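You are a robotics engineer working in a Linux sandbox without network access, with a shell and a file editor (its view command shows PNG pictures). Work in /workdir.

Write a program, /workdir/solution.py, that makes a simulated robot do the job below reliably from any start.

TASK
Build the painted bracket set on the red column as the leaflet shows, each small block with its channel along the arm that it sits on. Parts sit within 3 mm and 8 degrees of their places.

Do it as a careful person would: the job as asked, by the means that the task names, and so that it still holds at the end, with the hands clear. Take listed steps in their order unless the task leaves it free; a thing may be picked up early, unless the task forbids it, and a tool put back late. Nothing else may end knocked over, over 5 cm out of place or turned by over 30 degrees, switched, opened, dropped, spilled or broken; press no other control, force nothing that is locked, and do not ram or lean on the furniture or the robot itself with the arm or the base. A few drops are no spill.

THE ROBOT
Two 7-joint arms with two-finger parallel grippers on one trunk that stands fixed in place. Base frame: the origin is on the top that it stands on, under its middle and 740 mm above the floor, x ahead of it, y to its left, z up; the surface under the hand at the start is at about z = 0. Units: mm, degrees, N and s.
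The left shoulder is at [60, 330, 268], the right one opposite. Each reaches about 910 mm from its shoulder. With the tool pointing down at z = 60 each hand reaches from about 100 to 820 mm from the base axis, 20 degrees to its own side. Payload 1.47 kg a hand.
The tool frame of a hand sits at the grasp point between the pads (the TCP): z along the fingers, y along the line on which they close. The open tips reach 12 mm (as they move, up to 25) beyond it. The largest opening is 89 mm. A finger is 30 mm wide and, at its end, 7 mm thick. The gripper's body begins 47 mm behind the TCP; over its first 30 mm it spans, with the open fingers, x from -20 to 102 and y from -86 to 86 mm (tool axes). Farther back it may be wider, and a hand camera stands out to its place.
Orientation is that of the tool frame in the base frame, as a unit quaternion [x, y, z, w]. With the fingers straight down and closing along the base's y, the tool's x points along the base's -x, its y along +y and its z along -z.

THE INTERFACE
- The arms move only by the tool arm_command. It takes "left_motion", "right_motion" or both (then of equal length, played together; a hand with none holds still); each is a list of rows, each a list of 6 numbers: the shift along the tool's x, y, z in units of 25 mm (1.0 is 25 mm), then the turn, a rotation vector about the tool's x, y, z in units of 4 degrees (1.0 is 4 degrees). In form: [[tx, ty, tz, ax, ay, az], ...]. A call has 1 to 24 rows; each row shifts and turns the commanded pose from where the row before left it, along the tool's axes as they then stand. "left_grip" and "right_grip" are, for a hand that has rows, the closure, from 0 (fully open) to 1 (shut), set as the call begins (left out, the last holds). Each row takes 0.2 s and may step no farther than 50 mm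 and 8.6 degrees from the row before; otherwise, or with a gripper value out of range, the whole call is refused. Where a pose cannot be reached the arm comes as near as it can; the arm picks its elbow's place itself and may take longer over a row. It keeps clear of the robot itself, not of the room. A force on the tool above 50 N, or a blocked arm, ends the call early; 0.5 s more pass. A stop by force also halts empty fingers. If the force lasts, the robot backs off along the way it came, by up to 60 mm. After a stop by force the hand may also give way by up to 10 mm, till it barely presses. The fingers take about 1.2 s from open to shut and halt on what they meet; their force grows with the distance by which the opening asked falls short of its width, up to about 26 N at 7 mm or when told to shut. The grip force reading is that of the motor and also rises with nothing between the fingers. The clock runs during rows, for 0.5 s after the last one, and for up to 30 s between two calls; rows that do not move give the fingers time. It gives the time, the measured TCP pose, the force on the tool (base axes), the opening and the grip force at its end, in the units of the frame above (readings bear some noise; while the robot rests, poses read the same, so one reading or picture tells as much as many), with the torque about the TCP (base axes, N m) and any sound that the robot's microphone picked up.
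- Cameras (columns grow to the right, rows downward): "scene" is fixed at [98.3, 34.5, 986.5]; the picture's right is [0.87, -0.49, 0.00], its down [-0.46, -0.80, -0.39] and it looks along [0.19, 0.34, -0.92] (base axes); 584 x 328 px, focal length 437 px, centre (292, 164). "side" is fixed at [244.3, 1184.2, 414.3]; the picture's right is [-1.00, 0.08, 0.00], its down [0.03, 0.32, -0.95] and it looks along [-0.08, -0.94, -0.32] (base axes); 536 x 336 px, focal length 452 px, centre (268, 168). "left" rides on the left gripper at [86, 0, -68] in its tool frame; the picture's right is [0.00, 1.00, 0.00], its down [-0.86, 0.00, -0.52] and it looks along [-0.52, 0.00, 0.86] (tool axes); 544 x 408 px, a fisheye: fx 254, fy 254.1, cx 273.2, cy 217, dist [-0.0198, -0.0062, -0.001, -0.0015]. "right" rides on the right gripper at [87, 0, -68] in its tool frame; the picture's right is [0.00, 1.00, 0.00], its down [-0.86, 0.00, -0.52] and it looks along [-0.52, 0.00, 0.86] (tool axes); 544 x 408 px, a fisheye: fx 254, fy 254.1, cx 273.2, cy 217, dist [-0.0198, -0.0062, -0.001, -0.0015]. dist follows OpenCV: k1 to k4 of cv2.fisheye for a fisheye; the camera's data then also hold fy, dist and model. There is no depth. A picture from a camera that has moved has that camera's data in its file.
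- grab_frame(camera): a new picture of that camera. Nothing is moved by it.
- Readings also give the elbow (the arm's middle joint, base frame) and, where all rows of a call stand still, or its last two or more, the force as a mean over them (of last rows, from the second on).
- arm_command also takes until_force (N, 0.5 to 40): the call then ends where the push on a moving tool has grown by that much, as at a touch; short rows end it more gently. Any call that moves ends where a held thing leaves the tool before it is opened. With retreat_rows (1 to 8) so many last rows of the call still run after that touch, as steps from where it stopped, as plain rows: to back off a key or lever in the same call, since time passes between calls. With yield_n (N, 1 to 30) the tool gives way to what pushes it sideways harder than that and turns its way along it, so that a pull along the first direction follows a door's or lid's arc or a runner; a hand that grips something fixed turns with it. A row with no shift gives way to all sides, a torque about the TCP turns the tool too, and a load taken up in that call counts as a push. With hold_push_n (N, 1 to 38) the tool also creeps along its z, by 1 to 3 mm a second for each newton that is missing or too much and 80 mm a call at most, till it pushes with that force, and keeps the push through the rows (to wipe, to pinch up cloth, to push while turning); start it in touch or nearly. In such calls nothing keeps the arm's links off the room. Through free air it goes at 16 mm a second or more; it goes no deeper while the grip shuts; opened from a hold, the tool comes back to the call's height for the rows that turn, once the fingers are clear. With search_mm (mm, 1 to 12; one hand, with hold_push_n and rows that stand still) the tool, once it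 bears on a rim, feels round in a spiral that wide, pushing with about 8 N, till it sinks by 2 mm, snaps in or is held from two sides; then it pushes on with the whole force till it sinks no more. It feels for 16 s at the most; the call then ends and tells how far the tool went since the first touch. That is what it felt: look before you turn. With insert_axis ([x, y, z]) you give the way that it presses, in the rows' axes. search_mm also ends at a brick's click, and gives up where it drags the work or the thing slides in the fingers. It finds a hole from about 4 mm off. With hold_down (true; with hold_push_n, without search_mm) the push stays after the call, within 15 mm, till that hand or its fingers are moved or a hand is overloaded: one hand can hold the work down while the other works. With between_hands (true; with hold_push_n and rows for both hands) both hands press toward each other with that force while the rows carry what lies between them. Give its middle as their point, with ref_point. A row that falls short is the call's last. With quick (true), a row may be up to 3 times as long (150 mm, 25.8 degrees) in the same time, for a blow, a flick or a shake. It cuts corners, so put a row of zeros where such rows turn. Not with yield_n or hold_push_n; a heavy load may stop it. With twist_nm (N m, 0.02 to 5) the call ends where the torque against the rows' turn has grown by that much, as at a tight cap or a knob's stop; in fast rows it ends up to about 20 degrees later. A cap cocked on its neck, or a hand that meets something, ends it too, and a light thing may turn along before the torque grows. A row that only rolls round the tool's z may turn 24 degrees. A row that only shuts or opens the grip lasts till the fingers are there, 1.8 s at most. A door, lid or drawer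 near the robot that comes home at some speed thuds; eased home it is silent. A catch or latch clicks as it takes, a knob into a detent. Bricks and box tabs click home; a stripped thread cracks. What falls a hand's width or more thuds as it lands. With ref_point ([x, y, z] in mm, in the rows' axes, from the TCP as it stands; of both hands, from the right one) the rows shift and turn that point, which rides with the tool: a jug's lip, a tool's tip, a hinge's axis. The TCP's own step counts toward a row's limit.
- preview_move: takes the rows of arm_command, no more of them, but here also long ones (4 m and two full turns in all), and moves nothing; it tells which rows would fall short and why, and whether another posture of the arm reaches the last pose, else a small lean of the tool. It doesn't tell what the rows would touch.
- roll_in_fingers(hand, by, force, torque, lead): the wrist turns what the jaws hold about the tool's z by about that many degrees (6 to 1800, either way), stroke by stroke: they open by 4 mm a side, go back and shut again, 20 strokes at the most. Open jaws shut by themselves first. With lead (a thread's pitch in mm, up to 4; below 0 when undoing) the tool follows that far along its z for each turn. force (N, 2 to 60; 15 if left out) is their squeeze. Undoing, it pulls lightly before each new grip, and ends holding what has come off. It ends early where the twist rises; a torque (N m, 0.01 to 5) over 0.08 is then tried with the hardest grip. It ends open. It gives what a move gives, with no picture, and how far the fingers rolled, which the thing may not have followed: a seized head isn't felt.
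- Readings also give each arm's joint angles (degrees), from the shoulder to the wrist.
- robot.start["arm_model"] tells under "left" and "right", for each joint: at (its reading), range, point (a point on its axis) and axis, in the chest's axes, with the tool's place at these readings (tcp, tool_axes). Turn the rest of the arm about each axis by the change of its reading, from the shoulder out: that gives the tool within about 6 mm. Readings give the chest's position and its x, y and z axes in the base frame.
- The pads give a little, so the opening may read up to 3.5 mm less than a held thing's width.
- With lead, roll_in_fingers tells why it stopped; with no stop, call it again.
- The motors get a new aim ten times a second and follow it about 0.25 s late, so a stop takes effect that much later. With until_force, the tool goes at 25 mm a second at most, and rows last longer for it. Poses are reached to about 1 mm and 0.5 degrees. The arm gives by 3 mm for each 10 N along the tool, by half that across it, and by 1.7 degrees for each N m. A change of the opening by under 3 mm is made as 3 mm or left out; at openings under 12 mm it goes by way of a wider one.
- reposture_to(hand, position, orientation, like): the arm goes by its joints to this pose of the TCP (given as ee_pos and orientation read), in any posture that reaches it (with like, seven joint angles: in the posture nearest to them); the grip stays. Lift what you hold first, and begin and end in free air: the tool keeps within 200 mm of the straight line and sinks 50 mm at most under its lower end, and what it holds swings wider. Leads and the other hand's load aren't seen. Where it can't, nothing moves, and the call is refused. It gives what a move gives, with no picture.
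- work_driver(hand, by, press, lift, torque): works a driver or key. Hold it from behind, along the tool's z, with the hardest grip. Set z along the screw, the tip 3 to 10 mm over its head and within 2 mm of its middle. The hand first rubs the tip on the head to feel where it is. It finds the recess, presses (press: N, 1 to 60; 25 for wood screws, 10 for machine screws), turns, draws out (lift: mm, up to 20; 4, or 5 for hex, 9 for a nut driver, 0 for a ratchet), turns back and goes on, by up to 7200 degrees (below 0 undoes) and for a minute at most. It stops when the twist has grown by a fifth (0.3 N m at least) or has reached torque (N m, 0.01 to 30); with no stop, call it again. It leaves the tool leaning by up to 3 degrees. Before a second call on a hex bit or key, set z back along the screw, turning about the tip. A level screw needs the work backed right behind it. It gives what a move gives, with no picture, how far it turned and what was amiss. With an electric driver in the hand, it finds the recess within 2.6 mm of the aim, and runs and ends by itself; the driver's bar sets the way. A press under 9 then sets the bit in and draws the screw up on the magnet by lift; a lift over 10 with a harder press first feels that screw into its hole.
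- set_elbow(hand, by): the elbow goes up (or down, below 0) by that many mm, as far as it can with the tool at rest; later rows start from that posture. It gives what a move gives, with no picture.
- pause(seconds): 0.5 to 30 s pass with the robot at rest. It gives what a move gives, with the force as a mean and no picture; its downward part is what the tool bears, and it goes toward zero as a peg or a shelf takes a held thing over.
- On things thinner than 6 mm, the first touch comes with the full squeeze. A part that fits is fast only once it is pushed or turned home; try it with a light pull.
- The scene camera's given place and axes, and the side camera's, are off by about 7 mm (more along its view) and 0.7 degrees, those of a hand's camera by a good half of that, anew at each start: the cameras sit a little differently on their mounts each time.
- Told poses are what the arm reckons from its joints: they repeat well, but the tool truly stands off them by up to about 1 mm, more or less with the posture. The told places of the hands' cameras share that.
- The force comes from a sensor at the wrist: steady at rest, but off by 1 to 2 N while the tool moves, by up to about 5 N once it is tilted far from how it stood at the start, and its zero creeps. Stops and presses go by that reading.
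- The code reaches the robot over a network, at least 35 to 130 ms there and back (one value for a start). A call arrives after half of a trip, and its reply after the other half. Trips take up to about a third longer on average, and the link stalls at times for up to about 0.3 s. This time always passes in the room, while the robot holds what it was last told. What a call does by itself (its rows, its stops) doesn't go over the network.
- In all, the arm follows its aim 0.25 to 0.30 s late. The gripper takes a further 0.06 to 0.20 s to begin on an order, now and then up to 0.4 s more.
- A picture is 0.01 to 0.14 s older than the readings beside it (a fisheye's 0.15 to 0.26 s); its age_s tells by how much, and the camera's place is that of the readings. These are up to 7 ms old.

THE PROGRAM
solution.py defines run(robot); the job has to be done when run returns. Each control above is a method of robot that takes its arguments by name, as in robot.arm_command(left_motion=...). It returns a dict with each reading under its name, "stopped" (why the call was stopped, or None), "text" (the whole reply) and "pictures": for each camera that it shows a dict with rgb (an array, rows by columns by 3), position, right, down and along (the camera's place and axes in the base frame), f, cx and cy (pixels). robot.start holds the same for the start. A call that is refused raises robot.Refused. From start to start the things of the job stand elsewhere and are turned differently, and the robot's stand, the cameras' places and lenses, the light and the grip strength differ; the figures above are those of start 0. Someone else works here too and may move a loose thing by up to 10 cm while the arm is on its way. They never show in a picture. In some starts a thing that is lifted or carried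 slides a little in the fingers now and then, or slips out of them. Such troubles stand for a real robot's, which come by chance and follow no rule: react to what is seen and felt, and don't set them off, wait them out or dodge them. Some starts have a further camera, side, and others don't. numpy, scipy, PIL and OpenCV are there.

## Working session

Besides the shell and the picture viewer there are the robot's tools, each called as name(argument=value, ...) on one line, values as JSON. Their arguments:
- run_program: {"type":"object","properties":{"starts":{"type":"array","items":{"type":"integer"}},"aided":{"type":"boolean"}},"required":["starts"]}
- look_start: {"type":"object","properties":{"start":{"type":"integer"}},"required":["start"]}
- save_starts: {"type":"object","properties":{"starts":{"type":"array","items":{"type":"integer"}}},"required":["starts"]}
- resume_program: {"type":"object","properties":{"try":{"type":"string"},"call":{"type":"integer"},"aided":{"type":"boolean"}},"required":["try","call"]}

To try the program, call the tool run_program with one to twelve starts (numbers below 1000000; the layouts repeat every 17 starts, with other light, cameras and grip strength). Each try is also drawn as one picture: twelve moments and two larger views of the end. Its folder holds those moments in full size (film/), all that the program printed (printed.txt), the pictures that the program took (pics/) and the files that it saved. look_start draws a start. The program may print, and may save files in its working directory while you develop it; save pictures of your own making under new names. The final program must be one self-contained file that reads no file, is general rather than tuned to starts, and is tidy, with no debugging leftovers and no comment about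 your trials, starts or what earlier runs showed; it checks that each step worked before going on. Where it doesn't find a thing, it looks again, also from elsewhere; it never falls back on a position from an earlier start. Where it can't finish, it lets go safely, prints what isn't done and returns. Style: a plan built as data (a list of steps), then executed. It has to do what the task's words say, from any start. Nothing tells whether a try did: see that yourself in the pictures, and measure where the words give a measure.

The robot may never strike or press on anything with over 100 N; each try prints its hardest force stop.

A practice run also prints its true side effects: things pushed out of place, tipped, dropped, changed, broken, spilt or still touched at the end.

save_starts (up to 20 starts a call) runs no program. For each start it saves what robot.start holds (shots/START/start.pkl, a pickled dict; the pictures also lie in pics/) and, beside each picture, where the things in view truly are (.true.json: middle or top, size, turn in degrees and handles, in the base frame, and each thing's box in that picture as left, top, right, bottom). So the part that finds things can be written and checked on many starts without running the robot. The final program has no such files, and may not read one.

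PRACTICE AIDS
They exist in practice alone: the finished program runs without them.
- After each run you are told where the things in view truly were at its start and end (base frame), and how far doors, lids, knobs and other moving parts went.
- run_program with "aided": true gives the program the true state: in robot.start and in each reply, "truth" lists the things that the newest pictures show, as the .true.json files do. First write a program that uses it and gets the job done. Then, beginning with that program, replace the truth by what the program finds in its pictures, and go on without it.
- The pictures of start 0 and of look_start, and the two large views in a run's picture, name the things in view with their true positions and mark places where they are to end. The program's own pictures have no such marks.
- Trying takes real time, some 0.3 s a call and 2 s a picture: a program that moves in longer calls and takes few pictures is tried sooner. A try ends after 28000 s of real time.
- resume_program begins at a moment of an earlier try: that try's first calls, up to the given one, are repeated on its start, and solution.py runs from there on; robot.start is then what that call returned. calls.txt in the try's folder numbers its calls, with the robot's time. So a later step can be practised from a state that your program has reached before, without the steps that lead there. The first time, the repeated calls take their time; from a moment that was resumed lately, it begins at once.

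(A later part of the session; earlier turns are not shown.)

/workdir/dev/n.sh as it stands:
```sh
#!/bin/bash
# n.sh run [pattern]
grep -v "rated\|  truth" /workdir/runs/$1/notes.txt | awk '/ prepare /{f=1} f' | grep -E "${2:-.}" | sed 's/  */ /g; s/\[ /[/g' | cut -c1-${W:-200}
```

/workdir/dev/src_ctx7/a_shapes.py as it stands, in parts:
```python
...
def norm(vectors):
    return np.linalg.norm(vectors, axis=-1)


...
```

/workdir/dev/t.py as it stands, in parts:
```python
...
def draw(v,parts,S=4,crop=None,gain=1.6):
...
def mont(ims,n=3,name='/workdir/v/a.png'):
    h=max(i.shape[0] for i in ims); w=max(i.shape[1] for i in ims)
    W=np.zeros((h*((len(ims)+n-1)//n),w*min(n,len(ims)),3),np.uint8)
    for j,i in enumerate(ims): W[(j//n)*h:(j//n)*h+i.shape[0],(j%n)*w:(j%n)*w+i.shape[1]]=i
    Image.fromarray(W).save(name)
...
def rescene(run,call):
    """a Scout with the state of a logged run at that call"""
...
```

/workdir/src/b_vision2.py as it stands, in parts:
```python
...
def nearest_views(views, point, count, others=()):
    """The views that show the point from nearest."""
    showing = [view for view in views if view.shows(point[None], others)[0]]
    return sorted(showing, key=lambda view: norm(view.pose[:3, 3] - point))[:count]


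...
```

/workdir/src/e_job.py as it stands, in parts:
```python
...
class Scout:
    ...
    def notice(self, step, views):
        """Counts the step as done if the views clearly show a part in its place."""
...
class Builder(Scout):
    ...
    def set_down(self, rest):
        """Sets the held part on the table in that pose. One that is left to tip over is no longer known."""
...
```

run_program(starts=[103,107,108,110,111,112,113,114], aided=true)

```text
start 103: the program ran to its end; ended at 1174 s after 704 calls; force stops 0; side effects: none; picture: runs/027_start103/film.png
truly, at the start (base frame, mm): column plinth middle [324.0, 486.0, 69.0], turned -93.0 degrees; large cap block middle [355.0, 337.0, 18.0], turned 56.0 degrees; short green arm middle [209.0, 447.0, 17.0], turned 76.0 degrees; short blue arm middle [442.0, 679.0, 17.0], turned 43.0 degrees; small block middle [432.0, 532.0, 11.0], turned -112.0 degrees; small block middle [378.0, 255.0, 11.0], turned 123.0 degrees; small block middle [124.0, 463.0, 11.0], turned 155.0 degrees; small block middle [119.0, 178.0, 11.0], turned 122.0 degrees; long green arm middle [135.0, 628.0, 23.0], turned 138.0 degrees; long blue arm middle [331.0, 776.0, 23.0], turned -97.0 degrees; small block middle [430.0, 370.0, 11.0], turned 106.0 degrees; small block middle [143.0, 252.0, 11.0], turned 77.0 degrees; small block middle [376.0, 197.0, 11.0], turned -94.0 degrees; small block middle [474.0, 199.0, 11.0], turned 2.0 degrees; marble slab middle [338.0, 15.0, 89.0], turned -90.0 degrees; carved bracket middle [244.0, 35.0, 46.0], turned 180.0 degrees
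truly, at the end (base frame, mm): column plinth middle [324.0, 486.0, 69.0], turned -93.0 degrees; large cap block middle [325.0, 486.0, 143.0], turned -2.0 degrees; short green arm middle [325.0, 486.0, 163.0], turned 88.0 degrees; short blue arm middle [118.0, 416.0, 9.0], turned -167.0 degrees; small block middle [453.0, 546.0, 11.0], turned 0.0 degrees; small block middle [378.0, 255.0, 11.0], turned 123.0 degrees; small block middle [127.0, 546.0, 11.0], turned -180.0 degrees; small block middle [119.0, 178.0, 11.0], turned 122.0 degrees; long green arm middle [135.0, 628.0, 23.0], turned 138.0 degrees; long blue arm middle [331.0, 776.0, 23.0], turned -97.0 degrees; small block middle [430.0, 370.0, 11.0], turned 106.0 degrees; small block middle [143.0, 252.0, 11.0], turned 77.0 degrees; small block middle [376.0, 197.0, 11.0], turned -94.0 degrees; small block middle [474.0, 199.0, 11.0], turned 2.0 degrees; grooved post middle [225.0, -433.0, 9.0], turned 87.0 degrees
drop short blue arm [-10.   4.  76.]
Setback at the short blue arm: injected drop
Setback at the short blue arm: no short blue arm is within reach
Setback at the short blue arm: no short blue arm is within reach
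Setback at the short blue arm: no short blue arm is within reach
Setback at the short blue arm: no short blue arm is within reach
Setback at the short blue arm: no short blue arm is within reach
Setback at the short blue arm: no short blue arm is within reach
Setback at the short blue arm: no short blue arm is within reach
Setback at the short blue arm: no short blue arm is within reach
Setback at the short blue arm: no short blue arm is within reach
Setback at the short blue arm: no short blue arm is within reach
Giving up: the short blue arm could not be set in its place
Not done: short blue arm, lower block 1, lower block 2, lower block 3, lower block 4, long green arm, long blue arm, upper block 1, upper block 2, upper block 3, upper block 4
calls 705 pictures 101 cpu 324

start 107: the program ran to its end; ended at 1591 s after 1184 calls; force stops 0; side effects: none; picture: runs/027_start107/film.png
truly, at the start (base frame, mm): column plinth middle [364.0, 198.0, 69.0], turned 7.0 degrees; large cap block middle [285.0, 3.0, 18.0], turned 0.0 degrees; short green arm middle [311.0, 467.0, 17.0], turned -82.0 degrees; short blue arm middle [427.0, 374.0, 17.0], turned -90.0 degrees; small block middle [297.0, -122.0, 11.0], turned 148.0 degrees; small block middle [122.0, 175.0, 11.0], turned -104.0 degrees; small block middle [504.0, -149.0, 11.0], turned -42.0 degrees; small block middle [147.0, -126.0, 11.0], turned -144.0 degrees; long green arm middle [178.0, 455.0, 23.0], turned -36.0 degrees; long blue arm middle [376.0, 440.0, 23.0], turned -92.0 degrees; small block middle [202.0, 133.0, 11.0], turned 145.0 degrees; small block middle [134.0, 20.0, 11.0], turned 67.0 degrees; small block middle [277.0, 67.0, 11.0], turned -115.0 degrees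; small block middle [416.0, -23.0, 11.0], turned -119.0 degrees; leaflet middle [576.0, 171.0, 133.0], turned -95.0 degrees; marble slab middle [338.0, -285.0, 89.0], turned -90.0 degrees
truly, at the end (base frame, mm): column plinth middle [364.0, 198.0, 69.0], turned 7.0 degrees; large cap block middle [363.0, 198.0, 143.0], turned 97.0 degrees; short green arm middle [363.0, 198.0, 163.0], turned -83.0 degrees; short blue arm middle [363.0, 198.0, 163.0], turned -174.0 degrees; small block middle [294.0, -120.0, 11.0], turned 138.0 degrees; small block middle [122.0, 175.0, 11.0], turned -104.0 degrees; small block middle [504.0, -149.0, 11.0], turned -42.0 degrees; small block middle [147.0, -126.0, 11.0], turned -144.0 degrees; long green arm middle [178.0, 455.0, 23.0], turned -36.0 degrees; long blue arm middle [376.0, 440.0, 23.0], turned -92.0 degrees; small block middle [308.0, -181.0, 15.0], turned -12.0 degrees; small block middle [134.0, 20.0, 11.0], turned 67.0 degrees; small block middle [357.0, 248.0, 183.0], turned 97.0 degrees; small block middle [416.0, -23.0, 11.0], turned -119.0 degrees; grooved post middle [225.0, -733.0, 9.0], turned 87.0 degrees; grooved post middle [286.0, -733.0, 9.0], turned 93.0 degrees
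er block 2: the right arm did not arrive: stopped in row 5 (right hand): the force on the tool changed by as much as was asked; the commanded pose now lies on the row's line, as far along as the tool got
Setback at the lower block 2: the left arm did not arrive: stopped in row 5 (left hand): the force on the tool changed by as much as was asked; the commanded pose now lies on the row's line, as far along as the tool got
Setback at the lower block 2: the left arm did not arrive: stopped in row 6 (left hand): the force on the tool changed by as much as was asked; the commanded pose now lies on the row's line, as far along as the tool got
Setback at the lower block 2: the left arm did not arrive: stopped in row 6 (left hand): the force on the tool changed by as much as was asked; the commanded pose now lies on the row's line, as far along as the tool got
Setback at the lower block 2: the left arm did not arrive: out of reach
Setback at the lower block 2: the right arm did not arrive: stopped in row 4 (right hand): the force on the tool changed by as much as was asked; the commanded pose now lies on the row's line, as far along as the tool got
Setback at the lower block 2: the left arm did not arrive: stopped in row 6 (left hand): the force on the tool changed by as much as was asked; the commanded pose now lies on the row's line, as far along as the tool got
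Setback at the lower block 2: the right arm did not arrive: stopped in row 4 (right hand): the force on the tool changed by as much as was asked; the commanded pose now lies on the row's line, as far along as the tool got
Setback at the lower block 2: the left arm did not arrive: stopped in row 5 (left hand): the force on the tool changed by as much as was asked; the commanded pose now lies on the row's line, as far along as the tool got
Setback at the lower block 2: the right arm did not arrive: stopped in row 4 (right hand): the force on the tool changed by as much as was asked; the commanded pose now lies on the row's line, as far along as the tool got
Setback at the lower block 2: the right arm did not arrive: stopped in row 4 (right hand): the force on the tool changed by as much as was asked; the commanded pose now lies on the row's line, as far along as the tool got
Giving up: the lower block 2 could not be set in its place
Not done: lower block 2, lower block 3, lower block 4, long green arm, long blue arm, upper block 1, upper block 2, upper block 3, upper block 4
calls 1185 pictures 160 cpu 159

start 108: the program ran to its end; ended at 1924 s after 1371 calls; force stops 0; side effects: none; picture: runs/027_start108/film.png
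truly, at the start (base frame, mm): column plinth middle [232.0, 16.0, 69.0], turned 13.0 degrees; large cap block middle [420.0, -188.0, 18.0], turned -179.0 degrees; short green arm middle [264.0, 249.0, 17.0], turned 86.0 degrees; short blue arm middle [554.0, 225.0, 17.0], turned -132.0 degrees; small block middle [458.0, 15.0, 11.0], turned -51.0 degrees; small block middle [225.0, -276.0, 11.0], turned 0.0 degrees; small block middle [241.0, -141.0, 11.0], turned -166.0 degrees; small block middle [411.0, -261.0, 11.0], turned -68.0 degrees; long green arm middle [89.0, 148.0, 23.0], turned -84.0 degrees; long blue arm middle [356.0, 168.0, 23.0], turned 102.0 degrees; small block middle [470.0, -321.0, 11.0], turned 65.0 degrees; small block middle [336.0, -101.0, 11.0], turned -117.0 degrees; small block middle [432.0, -102.0, 11.0], turned -85.0 degrees; small block middle [341.0, -229.0, 11.0], turned -58.0 degrees; leaflet middle [620.0, -71.0, 133.0], turned -91.0 degrees
truly, at the end (base frame, mm): column plinth middle [232.0, 16.0, 69.0], turned 13.0 degrees; large cap block middle [232.0, 16.0, 143.0], turned -167.0 degrees; short green arm middle [232.0, 16.0, 163.0], turned 102.0 degrees; short blue arm middle [232.0, 16.0, 163.0], turned -168.0 degrees; small block middle [183.0, 6.0, 183.0], turned 12.0 degrees; small block middle [251.0, -72.0, 221.0], turned -78.0 degrees; small block middle [243.0, -33.0, 183.0], turned -78.0 degrees; small block middle [144.0, -3.0, 222.0], turned 12.0 degrees; long green arm middle [232.0, 16.0, 195.0], turned -78.0 degrees; long blue arm middle [232.0, 16.0, 195.0], turned 12.0 degrees; small block middle [319.0, 34.0, 221.0], turned -167.0 degrees; small block middle [221.0, 65.0, 183.0], turned 103.0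 degrees; small block middle [281.0, 27.0, 183.0], turned -168.0 degrees; small block middle [213.0, 104.0, 221.0], turned -78.0 degrees; carved bracket middle [244.0, -545.0, 46.0], turned 180.0 degrees; carved bracket middle [244.0, -505.0, 46.0], turned 180.0 degrees
drop upper block 2 [ 6. 20. 57.]
Setback at the upper block 2: injected drop
drop upper block 3 [-36.   7.  98.]
Setback at the upper block 3: injected drop
drop upper block 4 [ 3. 10. 71.]
Setback at the upper block 4: injected drop
Setback at the upper block 4: the right arm has no clear way
Setback at the upper block 4: the right arm has no clear way
Setback at the upper block 4: the small block cannot be gripped that way
The bracket set is built.
calls 1372 pictures 175 cpu 198

start 110: the program ran to its end; ended at 1627 s after 1198 calls; force stops 0; side effects: none; picture: runs/027_start110/film.png
truly, at the start (base frame, mm): column plinth middle [382.0, 7.0, 69.0], turned -82.0 degrees; large cap block middle [502.0, -322.0, 18.0], turned 150.0 degrees; short green arm middle [186.0, 221.0, 17.0], turned 122.0 degrees; short blue arm middle [428.0, 171.0, 17.0], turned 6.0 degrees; small block middle [322.0, -260.0, 11.0], turned 174.0 degrees; small block middle [215.0, -15.0, 11.0], turned -68.0 degrees; small block middle [268.0, -74.0, 11.0], turned 99.0 degrees; small block middle [410.0, -248.0, 11.0], turned -155.0 degrees; long green arm middle [255.0, 283.0, 23.0], turned -89.0 degrees; long blue arm middle [325.0, 256.0, 23.0], turned 95.0 degrees; small block middle [141.0, -56.0, 11.0], turned 77.0 degrees; small block middle [375.0, -182.0, 11.0], turned 13.0 degrees; small block middle [291.0, -177.0, 11.0], turned -33.0 degrees; small block middle [294.0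, -354.0, 11.0], turned 168.0 degrees; leaflet middle [602.0, 0.0, 133.0], turned -90.0 degrees; carved bracket middle [244.0, -425.0, 46.0], turned -180.0 degrees
truly, at the end (base frame, mm): column plinth middle [382.0, 7.0, 69.0], turned -82.0 degrees; large cap block middle [382.0, 8.0, 143.0], turned -172.0 degrees; short green arm middle [382.0, 8.0, 163.0], turned 98.0 degrees; short blue arm middle [381.0, 8.0, 163.0], turned 8.0 degrees; small block middle [293.0, -4.0, 221.0], turned 8.0 degrees; small block middle [388.0, -42.0, 183.0], turned -82.0 degrees; small block middle [375.0, 57.0, 183.0], turned 98.0 degrees; small block middle [394.0, -81.0, 222.0], turned 97.0 degrees; long green arm middle [382.0, 8.0, 195.0], turned -82.0 degrees; long blue arm middle [382.0, 8.0, 195.0], turned 8.0 degrees; small block middle [370.0, 97.0, 221.0], turned -82.0 degrees; small block middle [332.0, 1.0, 183.0], turned 8.0 degrees; small block middle [431.0, 14.0, 183.0], turned -172.0 degrees; small block middle [470.0, 20.0, 221.0], turned 8.0 degrees; carved bracket middle [244.0, -545.0, 46.0], turned -180.0 degrees; carved bracket middle [244.0, -505.0, 46.0], turned -180.0 degrees
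drop lower block 2 [-10.  16.  33.]
Setback at the lower block 2: injected drop
drop lower block 4 [-14.  17. 115.]
Setback at the lower block 4: injected drop
drop upper block 3 [ 35.   6. 111.]
Setback at the upper block 3: injected drop
The bracket set is built.
calls 1199 pictures 152 cpu 157

start 111: the program ran to its end; ended at 5225 s after 3581 calls; force stops 0; side effects: none; picture: runs/027_start111/film.png
truly, at the start (base frame, mm): column plinth middle [317.0, -26.0, 69.0], turned -90.0 degrees; large cap block middle [452.0, -105.0, 18.0], turned -4.0 degrees; short green arm middle [212.0, 180.0, 17.0], turned -82.0 degrees; short blue arm middle [451.0, 81.0, 17.0], turned 69.0 degrees; small block middle [421.0, -25.0, 11.0], turned 149.0 degrees; small block middle [571.0, -242.0, 11.0], turned -132.0 degrees; small block middle [198.0, -181.0, 11.0], turned 53.0 degrees; small block middle [159.0, -62.0, 11.0], turned 120.0 degrees; long green arm middle [301.0, 197.0, 23.0], turned -87.0 degrees; long blue arm middle [361.0, 176.0, 23.0], turned -98.0 degrees; small block middle [500.0, -250.0, 11.0], turned 66.0 degrees; small block middle [422.0, -234.0, 11.0], turned -135.0 degrees; small block middle [343.0, -194.0, 11.0], turned 45.0 degrees; small block middle [266.0, -329.0, 11.0], turned 145.0 degrees; leaflet middle [606.0, 32.0, 133.0], turned -90.0 degrees; marble slab middle [338.0, -485.0, 89.0], turned -90.0 degrees
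truly, at the end (base frame, mm): column plinth middle [317.0, -26.0, 69.0], turned -90.0 degrees; large cap block middle [317.0, -26.0, 143.0], turned -179.0 degrees; short green arm middle [317.0, -26.0, 163.0], turned -89.0 degrees; short blue arm middle [317.0, -26.0, 163.0], turned -180.0 degrees; small block middle [318.0, -77.0, 182.0], turned 91.0 degrees; small block middle [571.0, -242.0, 11.0], turned -132.0 degrees; small block middle [267.0, -27.0, 183.0], turned 0.0 degrees; small block middle [91.0, 169.0, 11.0], turned 174.0 degrees; long green arm middle [318.0, -26.0, 195.0], turned -89.0 degrees; long blue arm middle [316.0, -59.0, 227.0], turned -179.0 degrees; small block middle [500.0, -250.0, 11.0], turned 66.0 degrees; small block middle [367.0, -26.0, 183.0], turned -180.0 degrees; small block middle [317.0, 23.0, 183.0], turned -89.0 degrees; small block middle [266.0, -329.0, 11.0], turned 145.0 degrees; carved bracket middle [244.0, -545.0, 46.0], turned -180.0 degrees; carved bracket middle [244.0, -505.0, 46.0], turned -180.0 degrees
drop lower block 1 [-5. -6. 90.]
Setback at the lower block 1: injected drop
drop long blue arm [ -1. -34.  66.]
Setback at the long blue arm: injected drop
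Setback at the long blue arm: no long blue arm is within reach
Setback at the long blue arm: no long blue arm is within reach
Setback at the long blue arm: no long blue arm is within reach
Setback at the long blue arm: no long blue arm is within reach
Setback at the long blue arm: no long blue arm is within reach
Setback at the long blue arm: no long blue arm is within reach
Setback at the long blue arm: no long blue arm is within reach
Setback at the long blue arm: no long blue arm is within reach
Setback at the long blue arm: no long blue arm is within reach
Setback at the long blue arm: no long blue arm is within reach
Setback at the long blue arm: no long blue arm is within reach
Giving up: the long blue arm could not be set in its place
Not done: long blue arm, upper block 1, upper block 2, upper block 3, upper block 4
calls 3582 pictures 528 cpu 1154

start 112: the program ran to its end; ended at 4990 s after 3228 calls; force stops 0; side effects: none; picture: runs/027_start112/film.png
truly, at the start (base frame, mm): column plinth middle [277.0, -17.0, 69.0], turned 101.0 degrees; large cap block middle [221.0, -199.0, 18.0], turned -170.0 degrees; short green arm middle [442.0, -12.0, 17.0], turned -39.0 degrees; short blue arm middle [457.0, 195.0, 17.0], turned -122.0 degrees; small block middle [278.0, -284.0, 11.0], turned -42.0 degrees; small block middle [94.0, 39.0, 11.0], turned -123.0 degrees; small block middle [110.0, -118.0, 11.0], turned 116.0 degrees; small block middle [110.0, -20.0, 11.0], turned 63.0 degrees; long green arm middle [191.0, 154.0, 23.0], turned -7.0 degrees; long blue arm middle [358.0, 184.0, 23.0], turned -103.0 degrees; small block middle [320.0, -340.0, 11.0], turned -93.0 degrees; small block middle [484.0, -133.0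, 11.0], turned 86.0 degrees; small block middle [342.0, -161.0, 11.0], turned 56.0 degrees; small block middle [468.0, -207.0, 11.0], turned -119.0 degrees; leaflet middle [626.0, -23.0, 133.0], turned -90.0 degrees; marble slab middle [338.0, -485.0, 89.0], turned -90.0 degrees
truly, at the end (base frame, mm): column plinth middle [266.0, -19.0, 69.0], turned 101.0 degrees; large cap block middle [267.0, -19.0, 143.0], turned 11.0 degrees; short green arm middle [267.0, -19.0, 163.0], turned -79.0 degrees; short blue arm middle [267.0, -19.0, 163.0], turned -169.0 degrees; small block middle [283.0, -107.0, 221.0], turned -79.0 degrees; small block middle [276.0, -68.0, 183.0], turned -79.0 degrees; small block middle [257.0, 30.0, 183.0], turned -79.0 degrees; small block middle [217.0, -28.0, 183.0], turned 11.0 degrees; long green arm middle [266.0, -19.0, 195.0], turned -79.0 degrees; long blue arm middle [266.0, -19.0, 195.0], turned 10.0 degrees; small block middle [355.0, -3.0, 221.0], turned 11.0 degrees; small block middle [249.0, 70.0, 221.0], turned -80.0 degrees; small block middle [316.0, -10.0, 183.0], turned -169.0 degrees; small block middle [178.0, -35.0, 221.0], turned -170.0 degrees; carved bracket middle [244.0, -545.0, 46.0], turned -180.0 degrees; carved bracket middle [244.0, -505.0, 46.0], turned -180.0 degrees
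drop lower block 2 [  4. -50.  37.]
Setback at the lower block 2: injected drop
drop lower block 3 [-50.  27.  80.]
Setback at the lower block 3: injected drop
drop lower block 4 [-23.   1.  68.]
Setback at the lower block 4: injected drop
Setback at the lower block 4: the lower block 4 cannot be lined up with its place
Setback at the lower block 4: the left arm refused: it found no way there; nothing moved
Setback at the cap block: the cap block is no longer in its place
Setback at the cap block: the short green arm cannot be gripped that way
Setback at the cap block: the right arm refused: it found no way there; nothing moved
The bracket set is built.
calls 3229 pictures 409 cpu 856

start 113: the program ran to its end; ended at 1820 s after 1328 calls; force stops 0; side effects: none; picture: runs/027_start113/film.png
truly, at the start (base frame, mm): column plinth middle [282.0, 394.0, 69.0], turned -94.0 degrees; large cap block middle [383.0, 256.0, 18.0], turned -102.0 degrees; short green arm middle [153.0, 632.0, 17.0], turned 145.0 degrees; short blue arm middle [418.0, 647.0, 17.0], turned -81.0 degrees; small block middle [432.0, 397.0, 11.0], turned -99.0 degrees; small block middle [108.0, 428.0, 11.0], turned -83.0 degrees; small block middle [410.0, 71.0, 11.0], turned 97.0 degrees; small block middle [410.0, 160.0, 11.0], turned -38.0 degrees; long green arm middle [174.0, 529.0, 23.0], turned 15.0 degrees; long blue arm middle [331.0, 635.0, 23.0], turned -100.0 degrees; small block middle [107.0, 197.0, 11.0], turned -92.0 degrees; small block middle [232.0, 198.0, 11.0], turned -67.0 degrees; small block middle [466.0, 273.0, 11.0], turned 43.0 degrees; small block middle [166.0, 216.0, 11.0], turned -111.0 degrees; marble slab middle [338.0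, -85.0, 89.0], turned -90.0 degrees; carved bracket middle [244.0, -25.0, 46.0], turned -180.0 degrees
truly, at the end (base frame, mm): column plinth middle [282.0, 394.0, 69.0], turned -94.0 degrees; large cap block middle [282.0, 394.0, 143.0], turned -4.0 degrees; short green arm middle [282.0, 394.0, 163.0], turned -94.0 degrees; short blue arm middle [282.0, 394.0, 163.0], turned -4.0 degrees; small block middle [286.0, 444.0, 183.0], turned 86.0 degrees; small block middle [279.0, 344.0, 183.0], turned 86.0 degrees; small block middle [372.0, 388.0, 221.0], turned 176.0 degrees; small block middle [277.0, 304.0, 221.0], turned -94.0 degrees; long green arm middle [283.0, 394.0, 195.0], turned -94.0 degrees; long blue arm middle [283.0, 393.0, 195.0], turned 176.0 degrees; small block middle [288.0, 483.0, 221.0], turned 86.0 degrees; small block middle [193.0, 399.0, 221.0], turned -4.0 degrees; small block middle [332.0, 390.0, 183.0], turned 176.0 degrees; small block middle [232.0, 397.0, 183.0], turned -3.0 degrees; grooved post middle [225.0, -533.0, 9.0], turned 87.0 degrees; grooved post middle [286.0, -533.0, 9.0], turned 93.0 degrees
drop short green arm [ -1. -31.  42.]
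Setback at the short green arm: injected drop
Setback at the lower block 3: the small block is no longer in its place
drop long green arm [-31.  28. 113.]
Setback at the long green arm: injected drop
drop upper block 2 [ 8. -5. 55.]
Setback at the upper block 2: injected drop
Setback at the upper block 2: the small block cannot be gripped that way
The bracket set is built.
calls 1329 pictures 174 cpu 194

start 114: the program ran to its end; ended at 4852 s after 3419 calls; force stops 0; side effects: none; picture: runs/027_start114/film.png
truly, at the start (base frame, mm): column plinth middle [274.0, 9.0, 69.0], turned 113.0 degrees; large cap block middle [350.0, -194.0, 18.0], turned -63.0 degrees; short green arm middle [310.0, 250.0, 17.0], turned -90.0 degrees; short blue arm middle [419.0, 204.0, 17.0], turned -64.0 degrees; small block middle [210.0, 160.0, 11.0], turned 73.0 degrees; small block middle [569.0, -320.0, 11.0], turned 68.0 degrees; small block middle [447.0, -281.0, 11.0], turned 58.0 degrees; small block middle [441.0, -220.0, 11.0], turned -147.0 degrees; long green arm middle [114.0, 72.0, 23.0], turned -73.0 degrees; long blue arm middle [438.0, 14.0, 23.0], turned 73.0 degrees; small block middle [371.0, -289.0, 11.0], turned 136.0 degrees; small block middle [84.0, -227.0, 11.0], turned 176.0 degrees; small block middle [221.0, -118.0, 11.0], turned -14.0 degrees; small block middle [224.0, -251.0, 11.0], turned 84.0 degrees; leaflet middle [605.0, 46.0, 133.0], turned -91.0 degrees; marble slab middle [338.0, -485.0, 89.0], turned -90.0 degrees
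truly, at the end (base frame, mm): column plinth middle [274.0, 9.0, 69.0], turned 113.0 degrees; large cap block middle [274.0, 9.0, 143.0], turned 23.0 degrees; short green arm middle [274.0, 9.0, 163.0], turned 113.0 degrees; short blue arm middle [274.0, 10.0, 163.0], turned 23.0 degrees; small block middle [294.0, -36.0, 183.0], turned 113.0 degrees; small block middle [569.0, -320.0, 11.0], turned 68.0 degrees; small block middle [447.0, -281.0, 11.0], turned 58.0 degrees; small block middle [320.0, 29.0, 182.0], turned -157.0 degrees; long green arm middle [275.0, 10.0, 195.0], turned -67.0 degrees; long blue arm middle [181.0, -56.0, 90.0], turned 38.0 degrees; small block middle [371.0, -289.0, 11.0], turned 136.0 degrees; small block middle [84.0, -227.0, 11.0], turned 176.0 degrees; small block middle [255.0, 55.0, 183.0], turned -67.0 degrees; small block middle [228.0, -10.0, 183.0], turned -154.0 degrees; carved bracket middle [244.0, -545.0, 46.0], turned 180.0 degrees; carved bracket middle [244.0, -505.0, 46.0], turned 180.0 degrees
drop short green arm [-18.  12.  72.]
Setback at the short green arm: injected drop
Setback at the short blue arm: the left arm did not arrive: stopped in row 1 (left hand): the held thing left the tool; the commanded pose is now the measured one
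Setback at the lower block 2: the small block is no longer in its place
Setback at the lower block 3: the left arm did not arrive: stopped in row 5 (left hand): the held thing left the tool; the commanded pose is now the measured one
drop long blue arm [ -6. -41.  76.]
Setback at the long blue arm: injected drop
Setback at the long blue arm: no long blue arm is within reach
Setback at the long blue arm: no long blue arm is within reach
Setback at the long blue arm: no long blue arm is within reach
Setback at the long blue arm: no long blue arm is within reach
Setback at the long blue arm: no long blue arm is within reach
Setback at the long blue arm: no long blue arm is within reach
Setback at the long blue arm: no long blue arm is within reach
Setback at the long blue arm: no long blue arm is within reach
Setback at the long blue arm: no long blue arm is within reach
Setback at the long blue arm: no long blue arm is within reach
Setback at the long blue arm: no long blue arm is within reach
Giving up: the long blue arm could not be set in its place
Not done: long blue arm, upper block 1, upper block 2, upper block 3, upper block 4
calls 3420 pictures 475 cpu 547
```

```bash
cd /workdir && W=220 dev/n.sh 027_start103 | awk '/DROP/{f=1} f' | grep -v "confirm" | head -30; echo; W=200 dev/n.sh 027_start107 | awk '/DROP/{f=1} f' | grep -v "confirm" | head -50
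```

```text
[261 t365] #### DROP short blue arm [-10. 4.22 76.01]
[261 t365] PRINT drop short blue arm [-10. 4. 76.]
[261 t365] PRINT Setback at the short blue arm: injected drop
[300 t409] column 0.91 [-0.26 -0.03 -0.3 -0.01 -0.01 0.02]
[300 t409] after short green arm 0.90 0.90 0.83020014 [0.61 0.05 0.45 0.02 -0.18 0.18] to column [0.08 -0.6 0.49 -0.26 0.03 0.18]
[300 t409] notice short blue arm 4 0.19 True
[300 t409] notice lower block 1 4 0.27 True
[300 t409] notice lower block 2 4 0.34 True
[318 t440] lump gold [100.4 473.09 10.32] 33.00 0.93 [small block [100.56 475.35 10.45] 0.02 -0.06 True]
[318 t440] true near small block [101.00 476.00 11.00] 174.00 0
[336 t485] lump blue [115.93 412.68 9.91] 41.00 0.86 [short blue arm [118.01 415. 8.78] 91.36 -0.81 False]
[336 t485] true near short blue arm [118.00 416.00 9.00] -167.00 90
[336 t485] ===== uncover small block left 8.50 [100.56 475.35 10.45]
[349 t521] gripped 30.00 [-0.1 0.45 -0.3 0.03 -0.06 0.24]
[357 t535] PRINT Setback at the short blue arm: no short blue arm is within reach
[395 t600] column 0.92 [0.05 -0.14 -0.21 -0.01 -0.02 0.01]
[395 t600] after short green arm 0.86 0.86 0.8506673 [0.54 -0.15 0.47 -0.11 -0.21 0.21] to column [-0.12 -0.54 0.51 -0.28 0.15 0.21]
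[395 t600] notice short blue arm 4 0.25 True
[395 t600] notice lower block 1 4 0.23 True
[395 t600] notice lower block 2 4 0.30 True
[395 t600] PRINT Setback at the short blue arm: no short blue arm is within reach
[433 t670] column 0.92 [-0.08 0.3 0.03 -0. -0.01 -0.01]
[433 t670] after short green arm 0.89 0.89 0.8333334 [0.55 -0.27 0.22 -0.17 -0.22 0.22] to column [-0.25 -0.56 0.26 -0.29 0.2 0.22]
[433 t670] notice short blue arm 4 0.24 True
[433 t670] notice lower block 1 4 0.23 True
[433 t670] notice lower block 2 4 0.28 True
[433 t670] PRINT Setback at the short blue arm: no short blue arm is within reach
[471 t740] column 0.94 [0.11 -0.1 0.57 -0.02 -0.01 -0.02]
[471 t740] after short green arm 0.89 0.89 0.8315023 [0.52 -0.1 0.05 -0.09 -0.11 0.27] to column [-0.08 -0.52 0.09 -0.17 0.11 0.27]
[471 t740] notice short blue arm 4 0.23 True

[443 t624] #### DROP lower block 2 [-45.91 23.19 62.73]
[443 t624] PRINT drop lower block 2 [-46. 23. 63.]
[443 t624] PRINT Setback at the lower block 2: injected drop
[487 t680] column 0.86 [0.02 -0.03 -0.2 0. 0.03 -0.29]
[487 t680] after lower block 1 0.94 0.94 1.00 [0.15 0.65 0.29 1.02 0.1 0.31] to column [0.16 -0.17 0.29 -0.06 -1.12 0.31]
[487 t680] after short blue arm 0.91 0.91 0.78125 [0.19 -0.01 -0.31 -0.28 0.03 -0.58] to column [-0.16 0.32 -0.31 0.17 -0.03 -0.58]
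[487 t680] notice lower block 2 4 0.23 True
[487 t680] notice lower block 3 4 0.24 True
[487 t680] notice lower block 4 4 0.25 True
[582 t800] lump gold [310.39 -175.28 21.33] 61.00 0.63 [small block [307.36 -182.41 14.92] 87.37 -0.48 False]
[582 t800] true near small block [308.00 -181.00 15.00] -12.00 90
[582 t800] ===== rescue small block right 16.00 [307.36 -182.41 14.92] 87.37 15.00 [278.67 32.71 32.58 -1.52 27.37 136.05]
[594 t832] PRINT Setback at the lower block 2: the right arm did not arrive: stopped in row 5 (right hand): the force on the tool changed by as much as was asked; the commanded pose now lies on the ro
[636 t883] column 0.86 [-0.1 -0.07 -0.19 -0.02 -0. -0.04]
[636 t883] after lower block 1 0.84 0.84 1.00 [0.19 0.6 0.19 1.21 0.01 0.15] to column [0.1 -0.21 0.19 -0.16 -1.33 0.15]
[636 t883] after short blue arm 0.89 0.89 0.78007287 [0.04 0.02 0.19 -0.09 0.03 -0.61] to column [-0.01 0.27 0.18 -0.04 -0.01 -0.61]
[636 t883] notice lower block 2 3 0.06 True
[636 t883] notice lower block 3 3 0.25 True
[636 t883] notice lower block 4 3 0.20 True
[636 t883] ===== rescue small block left 18.60 [307.87 -182.31 15.13] 89.71 15.00 [556.38 -65.95 32.68 0.15 -44.71 54.55]
[648 t901] PRINT Setback at the lower block 2: the left arm did not arrive: stopped in row 5 (left hand): the force on the tool changed by as much as was asked; the commanded pose now lies on the row'
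[697 t963] column 0.86 [0.1 -0.04 0.06 -0.01 -0. 0.04]
[697 t963] after lower block 1 0.82 0.82 1.00 [0.15 0.74 0.16 1.1 -0.07 -0.01] to column [0.24 -0.18 0.16 -0.24 -1.22 -0.01]
[697 t963] after short blue arm 0.90 0.90 0.78125 [0.15 0.04 0.48 0.11 0.02 -0.65] to column [-0.12 0.26 0.48 -0.24 0.02 -0.65]
[697 t963] notice lower block 2 3 0.09 True
[697 t963] notice lower block 3 3 0.25 True
[697 t963] notice lower block 4 3 0.26 True
[697 t963] ===== rescue small block left 19.70 [307.82 -182.23 15.73] 89.17 30.00 [563.53 -64.9 34.86 -0.55 14.17 -126.77]
[709 t982] PRINT Setback at the lower block 2: the left arm did not arrive: stopped in row 6 (left hand): the force on the tool changed by as much as was asked; the commanded pose now lies on the row'
[756 t1041] column 0.88 [0.15 0.09 -0.12 -0.02 0.02 0.02]
[756 t1041] after lower block 1 0.86 0.86 1.00 [0.15 0.6 0.42 1.12 0.09 -0.14] to column [0.1 -0.16 0.42 -0.09 -1.27 -0.14]
[756 t1041] after short blue arm 0.92 0.92 0.77527726 [0.01 0.09 0.35 0.21 0.17 -0.74] to column [0.01 0.2 0.35 -0.38 -0.1 -0.74]
[756 t1041] notice lower block 2 3 0.07 True
[756 t1041] notice lower block 3 3 0.28 True
[756 t1041] notice lower block 4 3 0.25 True
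[756 t1041] ===== rescue small block left 19.80 [307.96 -182.22 14.33] 90.03 30.00 [560.71 -65.31 31.36 0.18 -30.03 53.78]
[768 t1058] PRINT Setback at the lower block 2: the left arm did not arrive: stopped in row 6 (left hand): the force on the tool changed by as much as was asked; the commanded pose now lies on the row
[815 t1114] column 0.87 [-0.1 -0.08 -0.27 -0.02 0.01 0.06]
[815 t1114] after lower block 1 0.89 0.89 1.00 [0.07 0.57 0.43 0.84 0.35 0.01] to column [0.08 -0.08 0.43 0.19 -1.04 0.01]
[815 t1114] after short blue arm 0.93 0.93 0.77056885 [0.03 0.19 0.46 0.51 0.16 -0.73] to column [-0.02 0.09 0.46 -0.69 -0.04 -0.73]
[815 t1114] notice lower block 2 3 0.08 True
[815 t1114] notice lower block 3 3 0.26 True
[815 t1114] notice lower block 4 3 0.24 True
[815 t1114] ===== rescue small block left 20.90 [307.93 -182.26 14.5 ] 89.78 0.00 [556.55 -65.91 24.42 0.1 -59.78 54.34]
[826 t1130] PRINT Setback at the lower block 2: the left arm did not arrive: out of reach
[864 t1176] column 0.88 [-0.06 0.15 0.1 -0.02 -0.01 -0. ]
[864 t1176] after lower block 1 0.84 0.84 1.00 [0.03 0.4 0.6 0.71 0.47 -0.08] to column [-0.09 -0.02 0.6 0.33 -0.94 -0.08]
[864 t1176] after short blue arm 0.92 0.92 0.82342184 [-0.06 0.35 0.44 0.92 0.23 -0.74] to column [0.05 -0.08 0.44 -1.12 -0.06 -0.74]
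[864 t1176] notice lower block 2 4 0.11 True
[864 t1176] notice lower block 3 4 0.26 True
```

```bash
cd /workdir && cat > /tmp/p2.py <<'EOF'
exec(open('/workdir/dev/t.py').read())
ims=[]
for run,call,pt in (('027_start107',594,(308,-181,15)),('027_start103',357,(118,416,9))):
    B,S,V,C,N=rescene(run,call)
    vs=nearest_views([v for c,v in V.items() if call-60<c<=call],np.array(pt,float),3)
    for v in vs: ims.append(draw(v,[p for p in S.parts if norm(p.middle-pt)<10],S=1,gain=1.3))
mont(ims,3)
EOF
OMP_NUM_THREADS=1 python3 /tmp/p2.py; grep -E "=====|PRINT|lump|true near" runs/027_start111/notes.txt | awk '/drop long blue/{f=1} f' | sed 's/  */ /g' | cut -c1-170 | head -14;  grep -E "=====|PRINT|lump|true near" runs/027_start114/notes.txt | awk '/drop long blue/{f=1} f' | sed 's/  */ /g' | cut -c1-170 | head -14
```

```text
[780 t1086] PRINT drop long blue arm [ -1. -34. 66.]
[780 t1086] PRINT Setback at the long blue arm: injected drop
[837 t1154] lump blue [309.42 -77.35 141.96] 261.00 0.36 [long blue arm [308.61 -77.26 136.64] 124.64 41.94 False]
[837 t1154] true near small block [318.00 -77.00 182.00] 91.00 0
[934 t1276] lump blue [316.39 -80.25 140.06] 261.00 0.30 [long blue arm [315.31 -79.19 138.64] 118.48 39.58 False]
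[934 t1276] true near small block [318.00 -77.00 182.00] 91.00 0
[1035 t1417] lump blue [318.28 -80.79 138.47] 241.00 0.31 [long blue arm [344.46 -70.82 173.07] 105.52 77.32 False]
[1035 t1417] true near small block [318.00 -77.00 182.00] 91.00 0
[1035 t1417] lump blue [ -31.39 -128.63 13.89] 36.00 0.00 [long blue arm [ -27.47 -126.79 14.65] 84.39 0.36 False]
[1035 t1417] true near small block [91.00 169.00 11.00] 174.00 0
[1035 t1417] PRINT Setback at the long blue arm: no long blue arm is within reach
[1091 t1514] lump blue [316.41 -80.05 138.76] 257.00 0.35 [long blue arm [315.65 -78.53 137.6 ] 111.54 34.67 False]
[1091 t1514] true near small block [318.00 -77.00 182.00] 91.00 0
[1188 t1639] lump blue [319.93 -73.83 181.6 ] 258.00 0.03 [long blue arm [311.77 -77.01 162.22] 81.11 60.73 False]
[950 t1384] PRINT drop long blue arm [ -6. -41. 76.]
[950 t1384] PRINT Setback at the long blue arm: injected drop
[1189 t1712] lump blue [249.48 -18.94 49.47] 113.00 0.00 None
[1189 t1712] true near column plinth [274.00 9.00 69.00] 113.00 0
[1189 t1712] PRINT Setback at the long blue arm: no long blue arm is within reach
[1421 t2029] lump blue [231.68 -31.94 28.57] 73.00 0.00 None
[1421 t2029] true near column plinth [274.00 9.00 69.00] 113.00 0
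[1421 t2029] PRINT Setback at the long blue arm: no long blue arm is within reach
[1653 t2352] lump blue [231.79 -32.1 29.21] 73.00 0.00 None
[1653 t2352] true near column plinth [274.00 9.00 69.00] 113.00 0
[1653 t2352] PRINT Setback at the long blue arm: no long blue arm is within reach
[1885 t2673] lump blue [231.68 -32.19 29.72] 73.00 0.00 None
[1885 t2673] true near column plinth [274.00 9.00 69.00] 113.00 0
[1885 t2673] PRINT Setback at the long blue arm: no long blue arm is within reach
```

View /workdir/v/a.png

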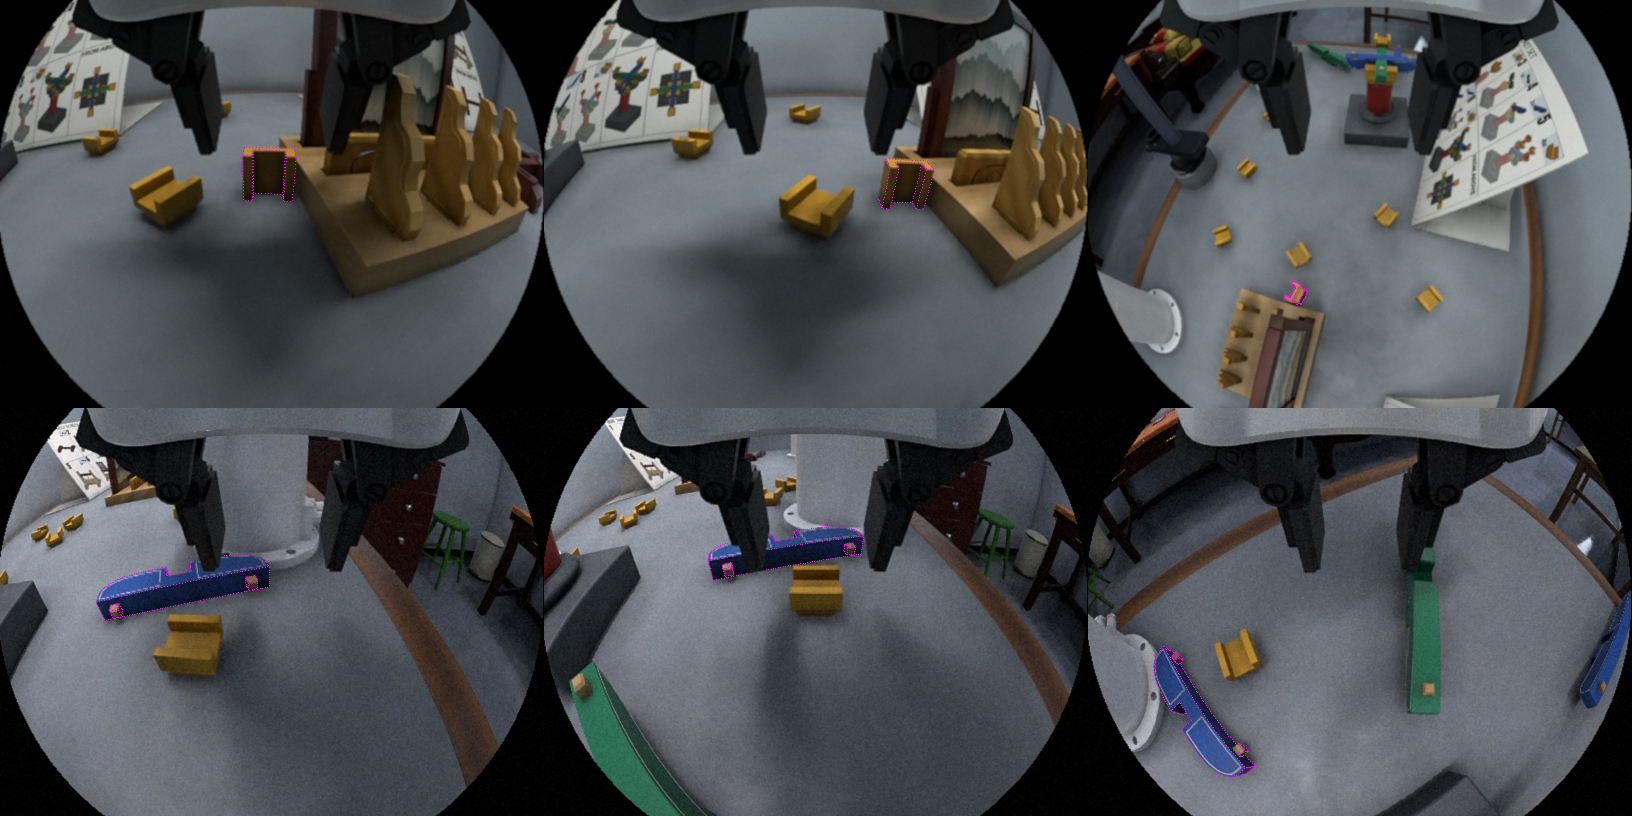

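```bash
cd /workdir && cat > /tmp/p3.py <<'EOF'
exec(open('/workdir/dev/t.py').read())
import pickle
ims=[]
for run,call,pt in (('027_start111',837,(316,-59,227)),('027_start114',1189,(181,-56,90))):
    B,S,V,C,N=rescene(run,call)
    vs=nearest_views([v for c,v in V.items() if call-(60 if '111' in run else 240)<c<=call],np.array(pt,float),3)
    for v in vs: ims.append(draw(v,[],S=1,gain=1.3))
mont(ims,3)
EOF
OMP_NUM_THREADS=1 python3 /tmp/p3.py
```

```text
(no output)
```

View /workdir/v/a.png

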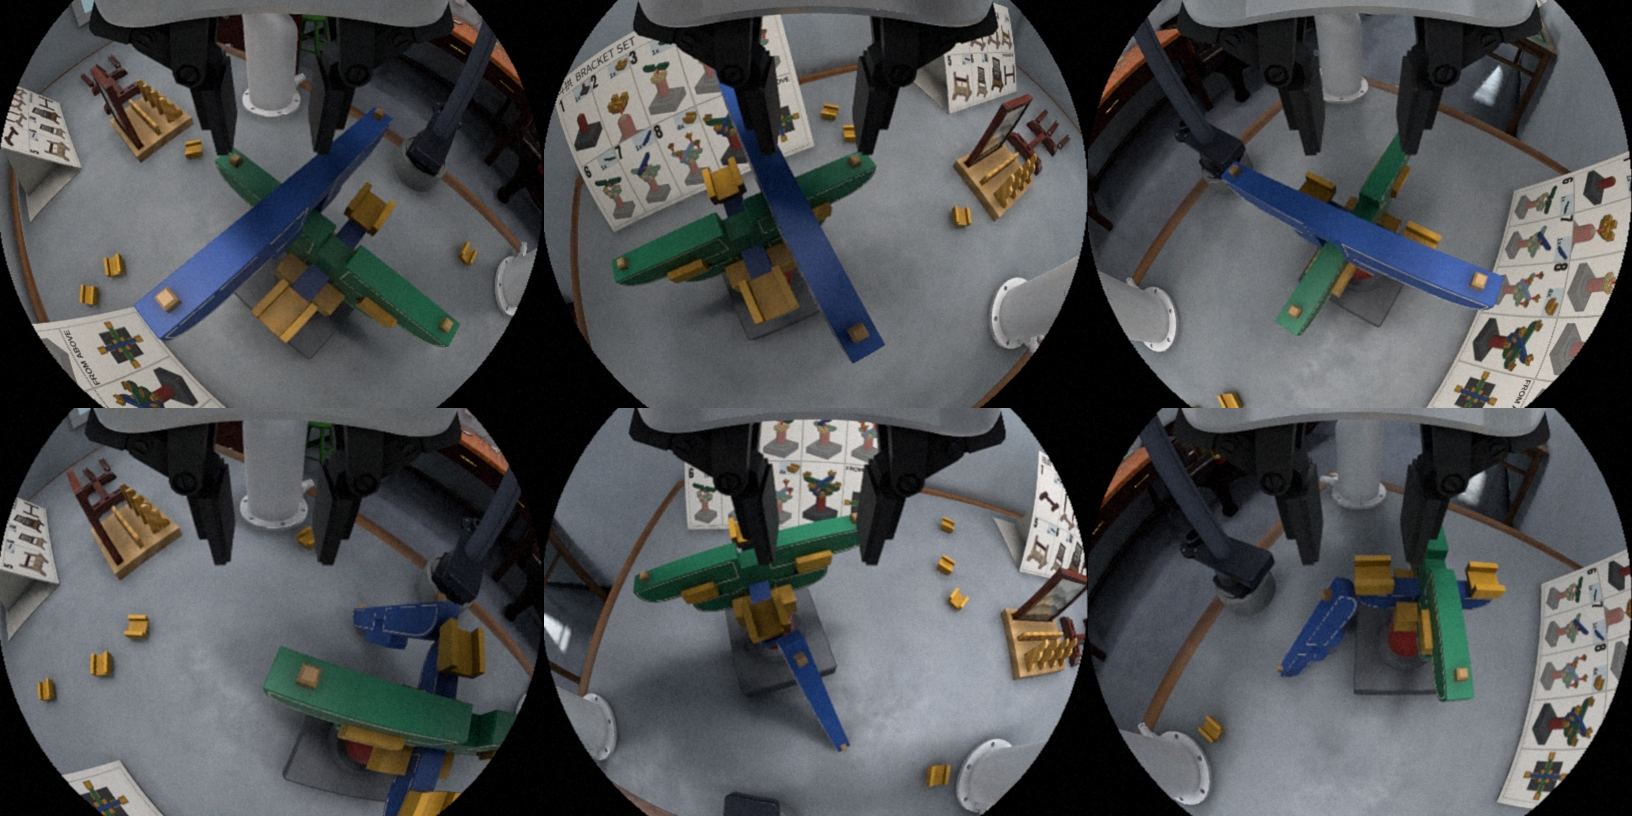

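```bash
cd /workdir
ls dev; ls runs | sed 's/_.*//' | uniq -c | tail -8; grep -c " lump " runs/02[3-7]*/notes.txt | grep -v ":0" | tr '\n' ' '; du -sh runs; df -h /workdir | tail -1
```

```text
acc.py
an8.py
ba0.py
ba1.py
build.sh
calls.py
ev1.py
exp1.py
exp2.py
exp3.py
exp4.py
exp5.py
exp6.py
exp7.py
exp8.py
fit0.py
goals.py
holds.pkl
holds.py
kin0.py
kin1.py
lay.py
m0.pkl
m17.py
moved.py
n.sh
plan.py
rect.py
shapefit.py
slides.py
spy.py
src_ctx5
src_ctx6
src_ctx7
stat.py
t.py
x1.pkl
xlib.py
      1 020
      1 021
      2 022
      2 023
     12 024
     12 025
      8 026
      8 027
runs/023_start3/notes.txt:23 runs/023_start9/notes.txt:26 runs/024_start68/notes.txt:1 runs/024_start71/notes.txt:1 runs/024_start72/notes.txt:1 runs/024_start74/notes.txt:1 runs/024_start75/notes.txt:2 runs/024_start78/notes.txt:2 runs/024_start79/notes.txt:3 runs/025_start101/notes.txt:1 runs/025_start81/notes.txt:1 runs/025_start82/notes.txt:1 runs/025_start88/notes.txt:1 runs/026_start102/notes.txt:5 runs/026_start103/notes.txt:15 runs/026_start104/notes.txt:4 runs/026_start105/notes.txt:5 runs/026_start106/notes.txt:6 runs/026_start107/notes.txt:12 runs/026_start108/notes.txt:6 runs/026_start109/notes.txt:7 runs/027_start103/notes.txt:2 runs/027_start107/notes.txt:2 runs/027_start108/notes.txt:6 runs/027_start110/notes.txt:3 runs/027_start111/notes.txt:46 runs/027_start112/notes.txt:30 runs/027_start113/notes.txt:5 runs/027_start114/notes.txt:12 11G	runs
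/dev/vda        252G   13G   69G  16% /
```

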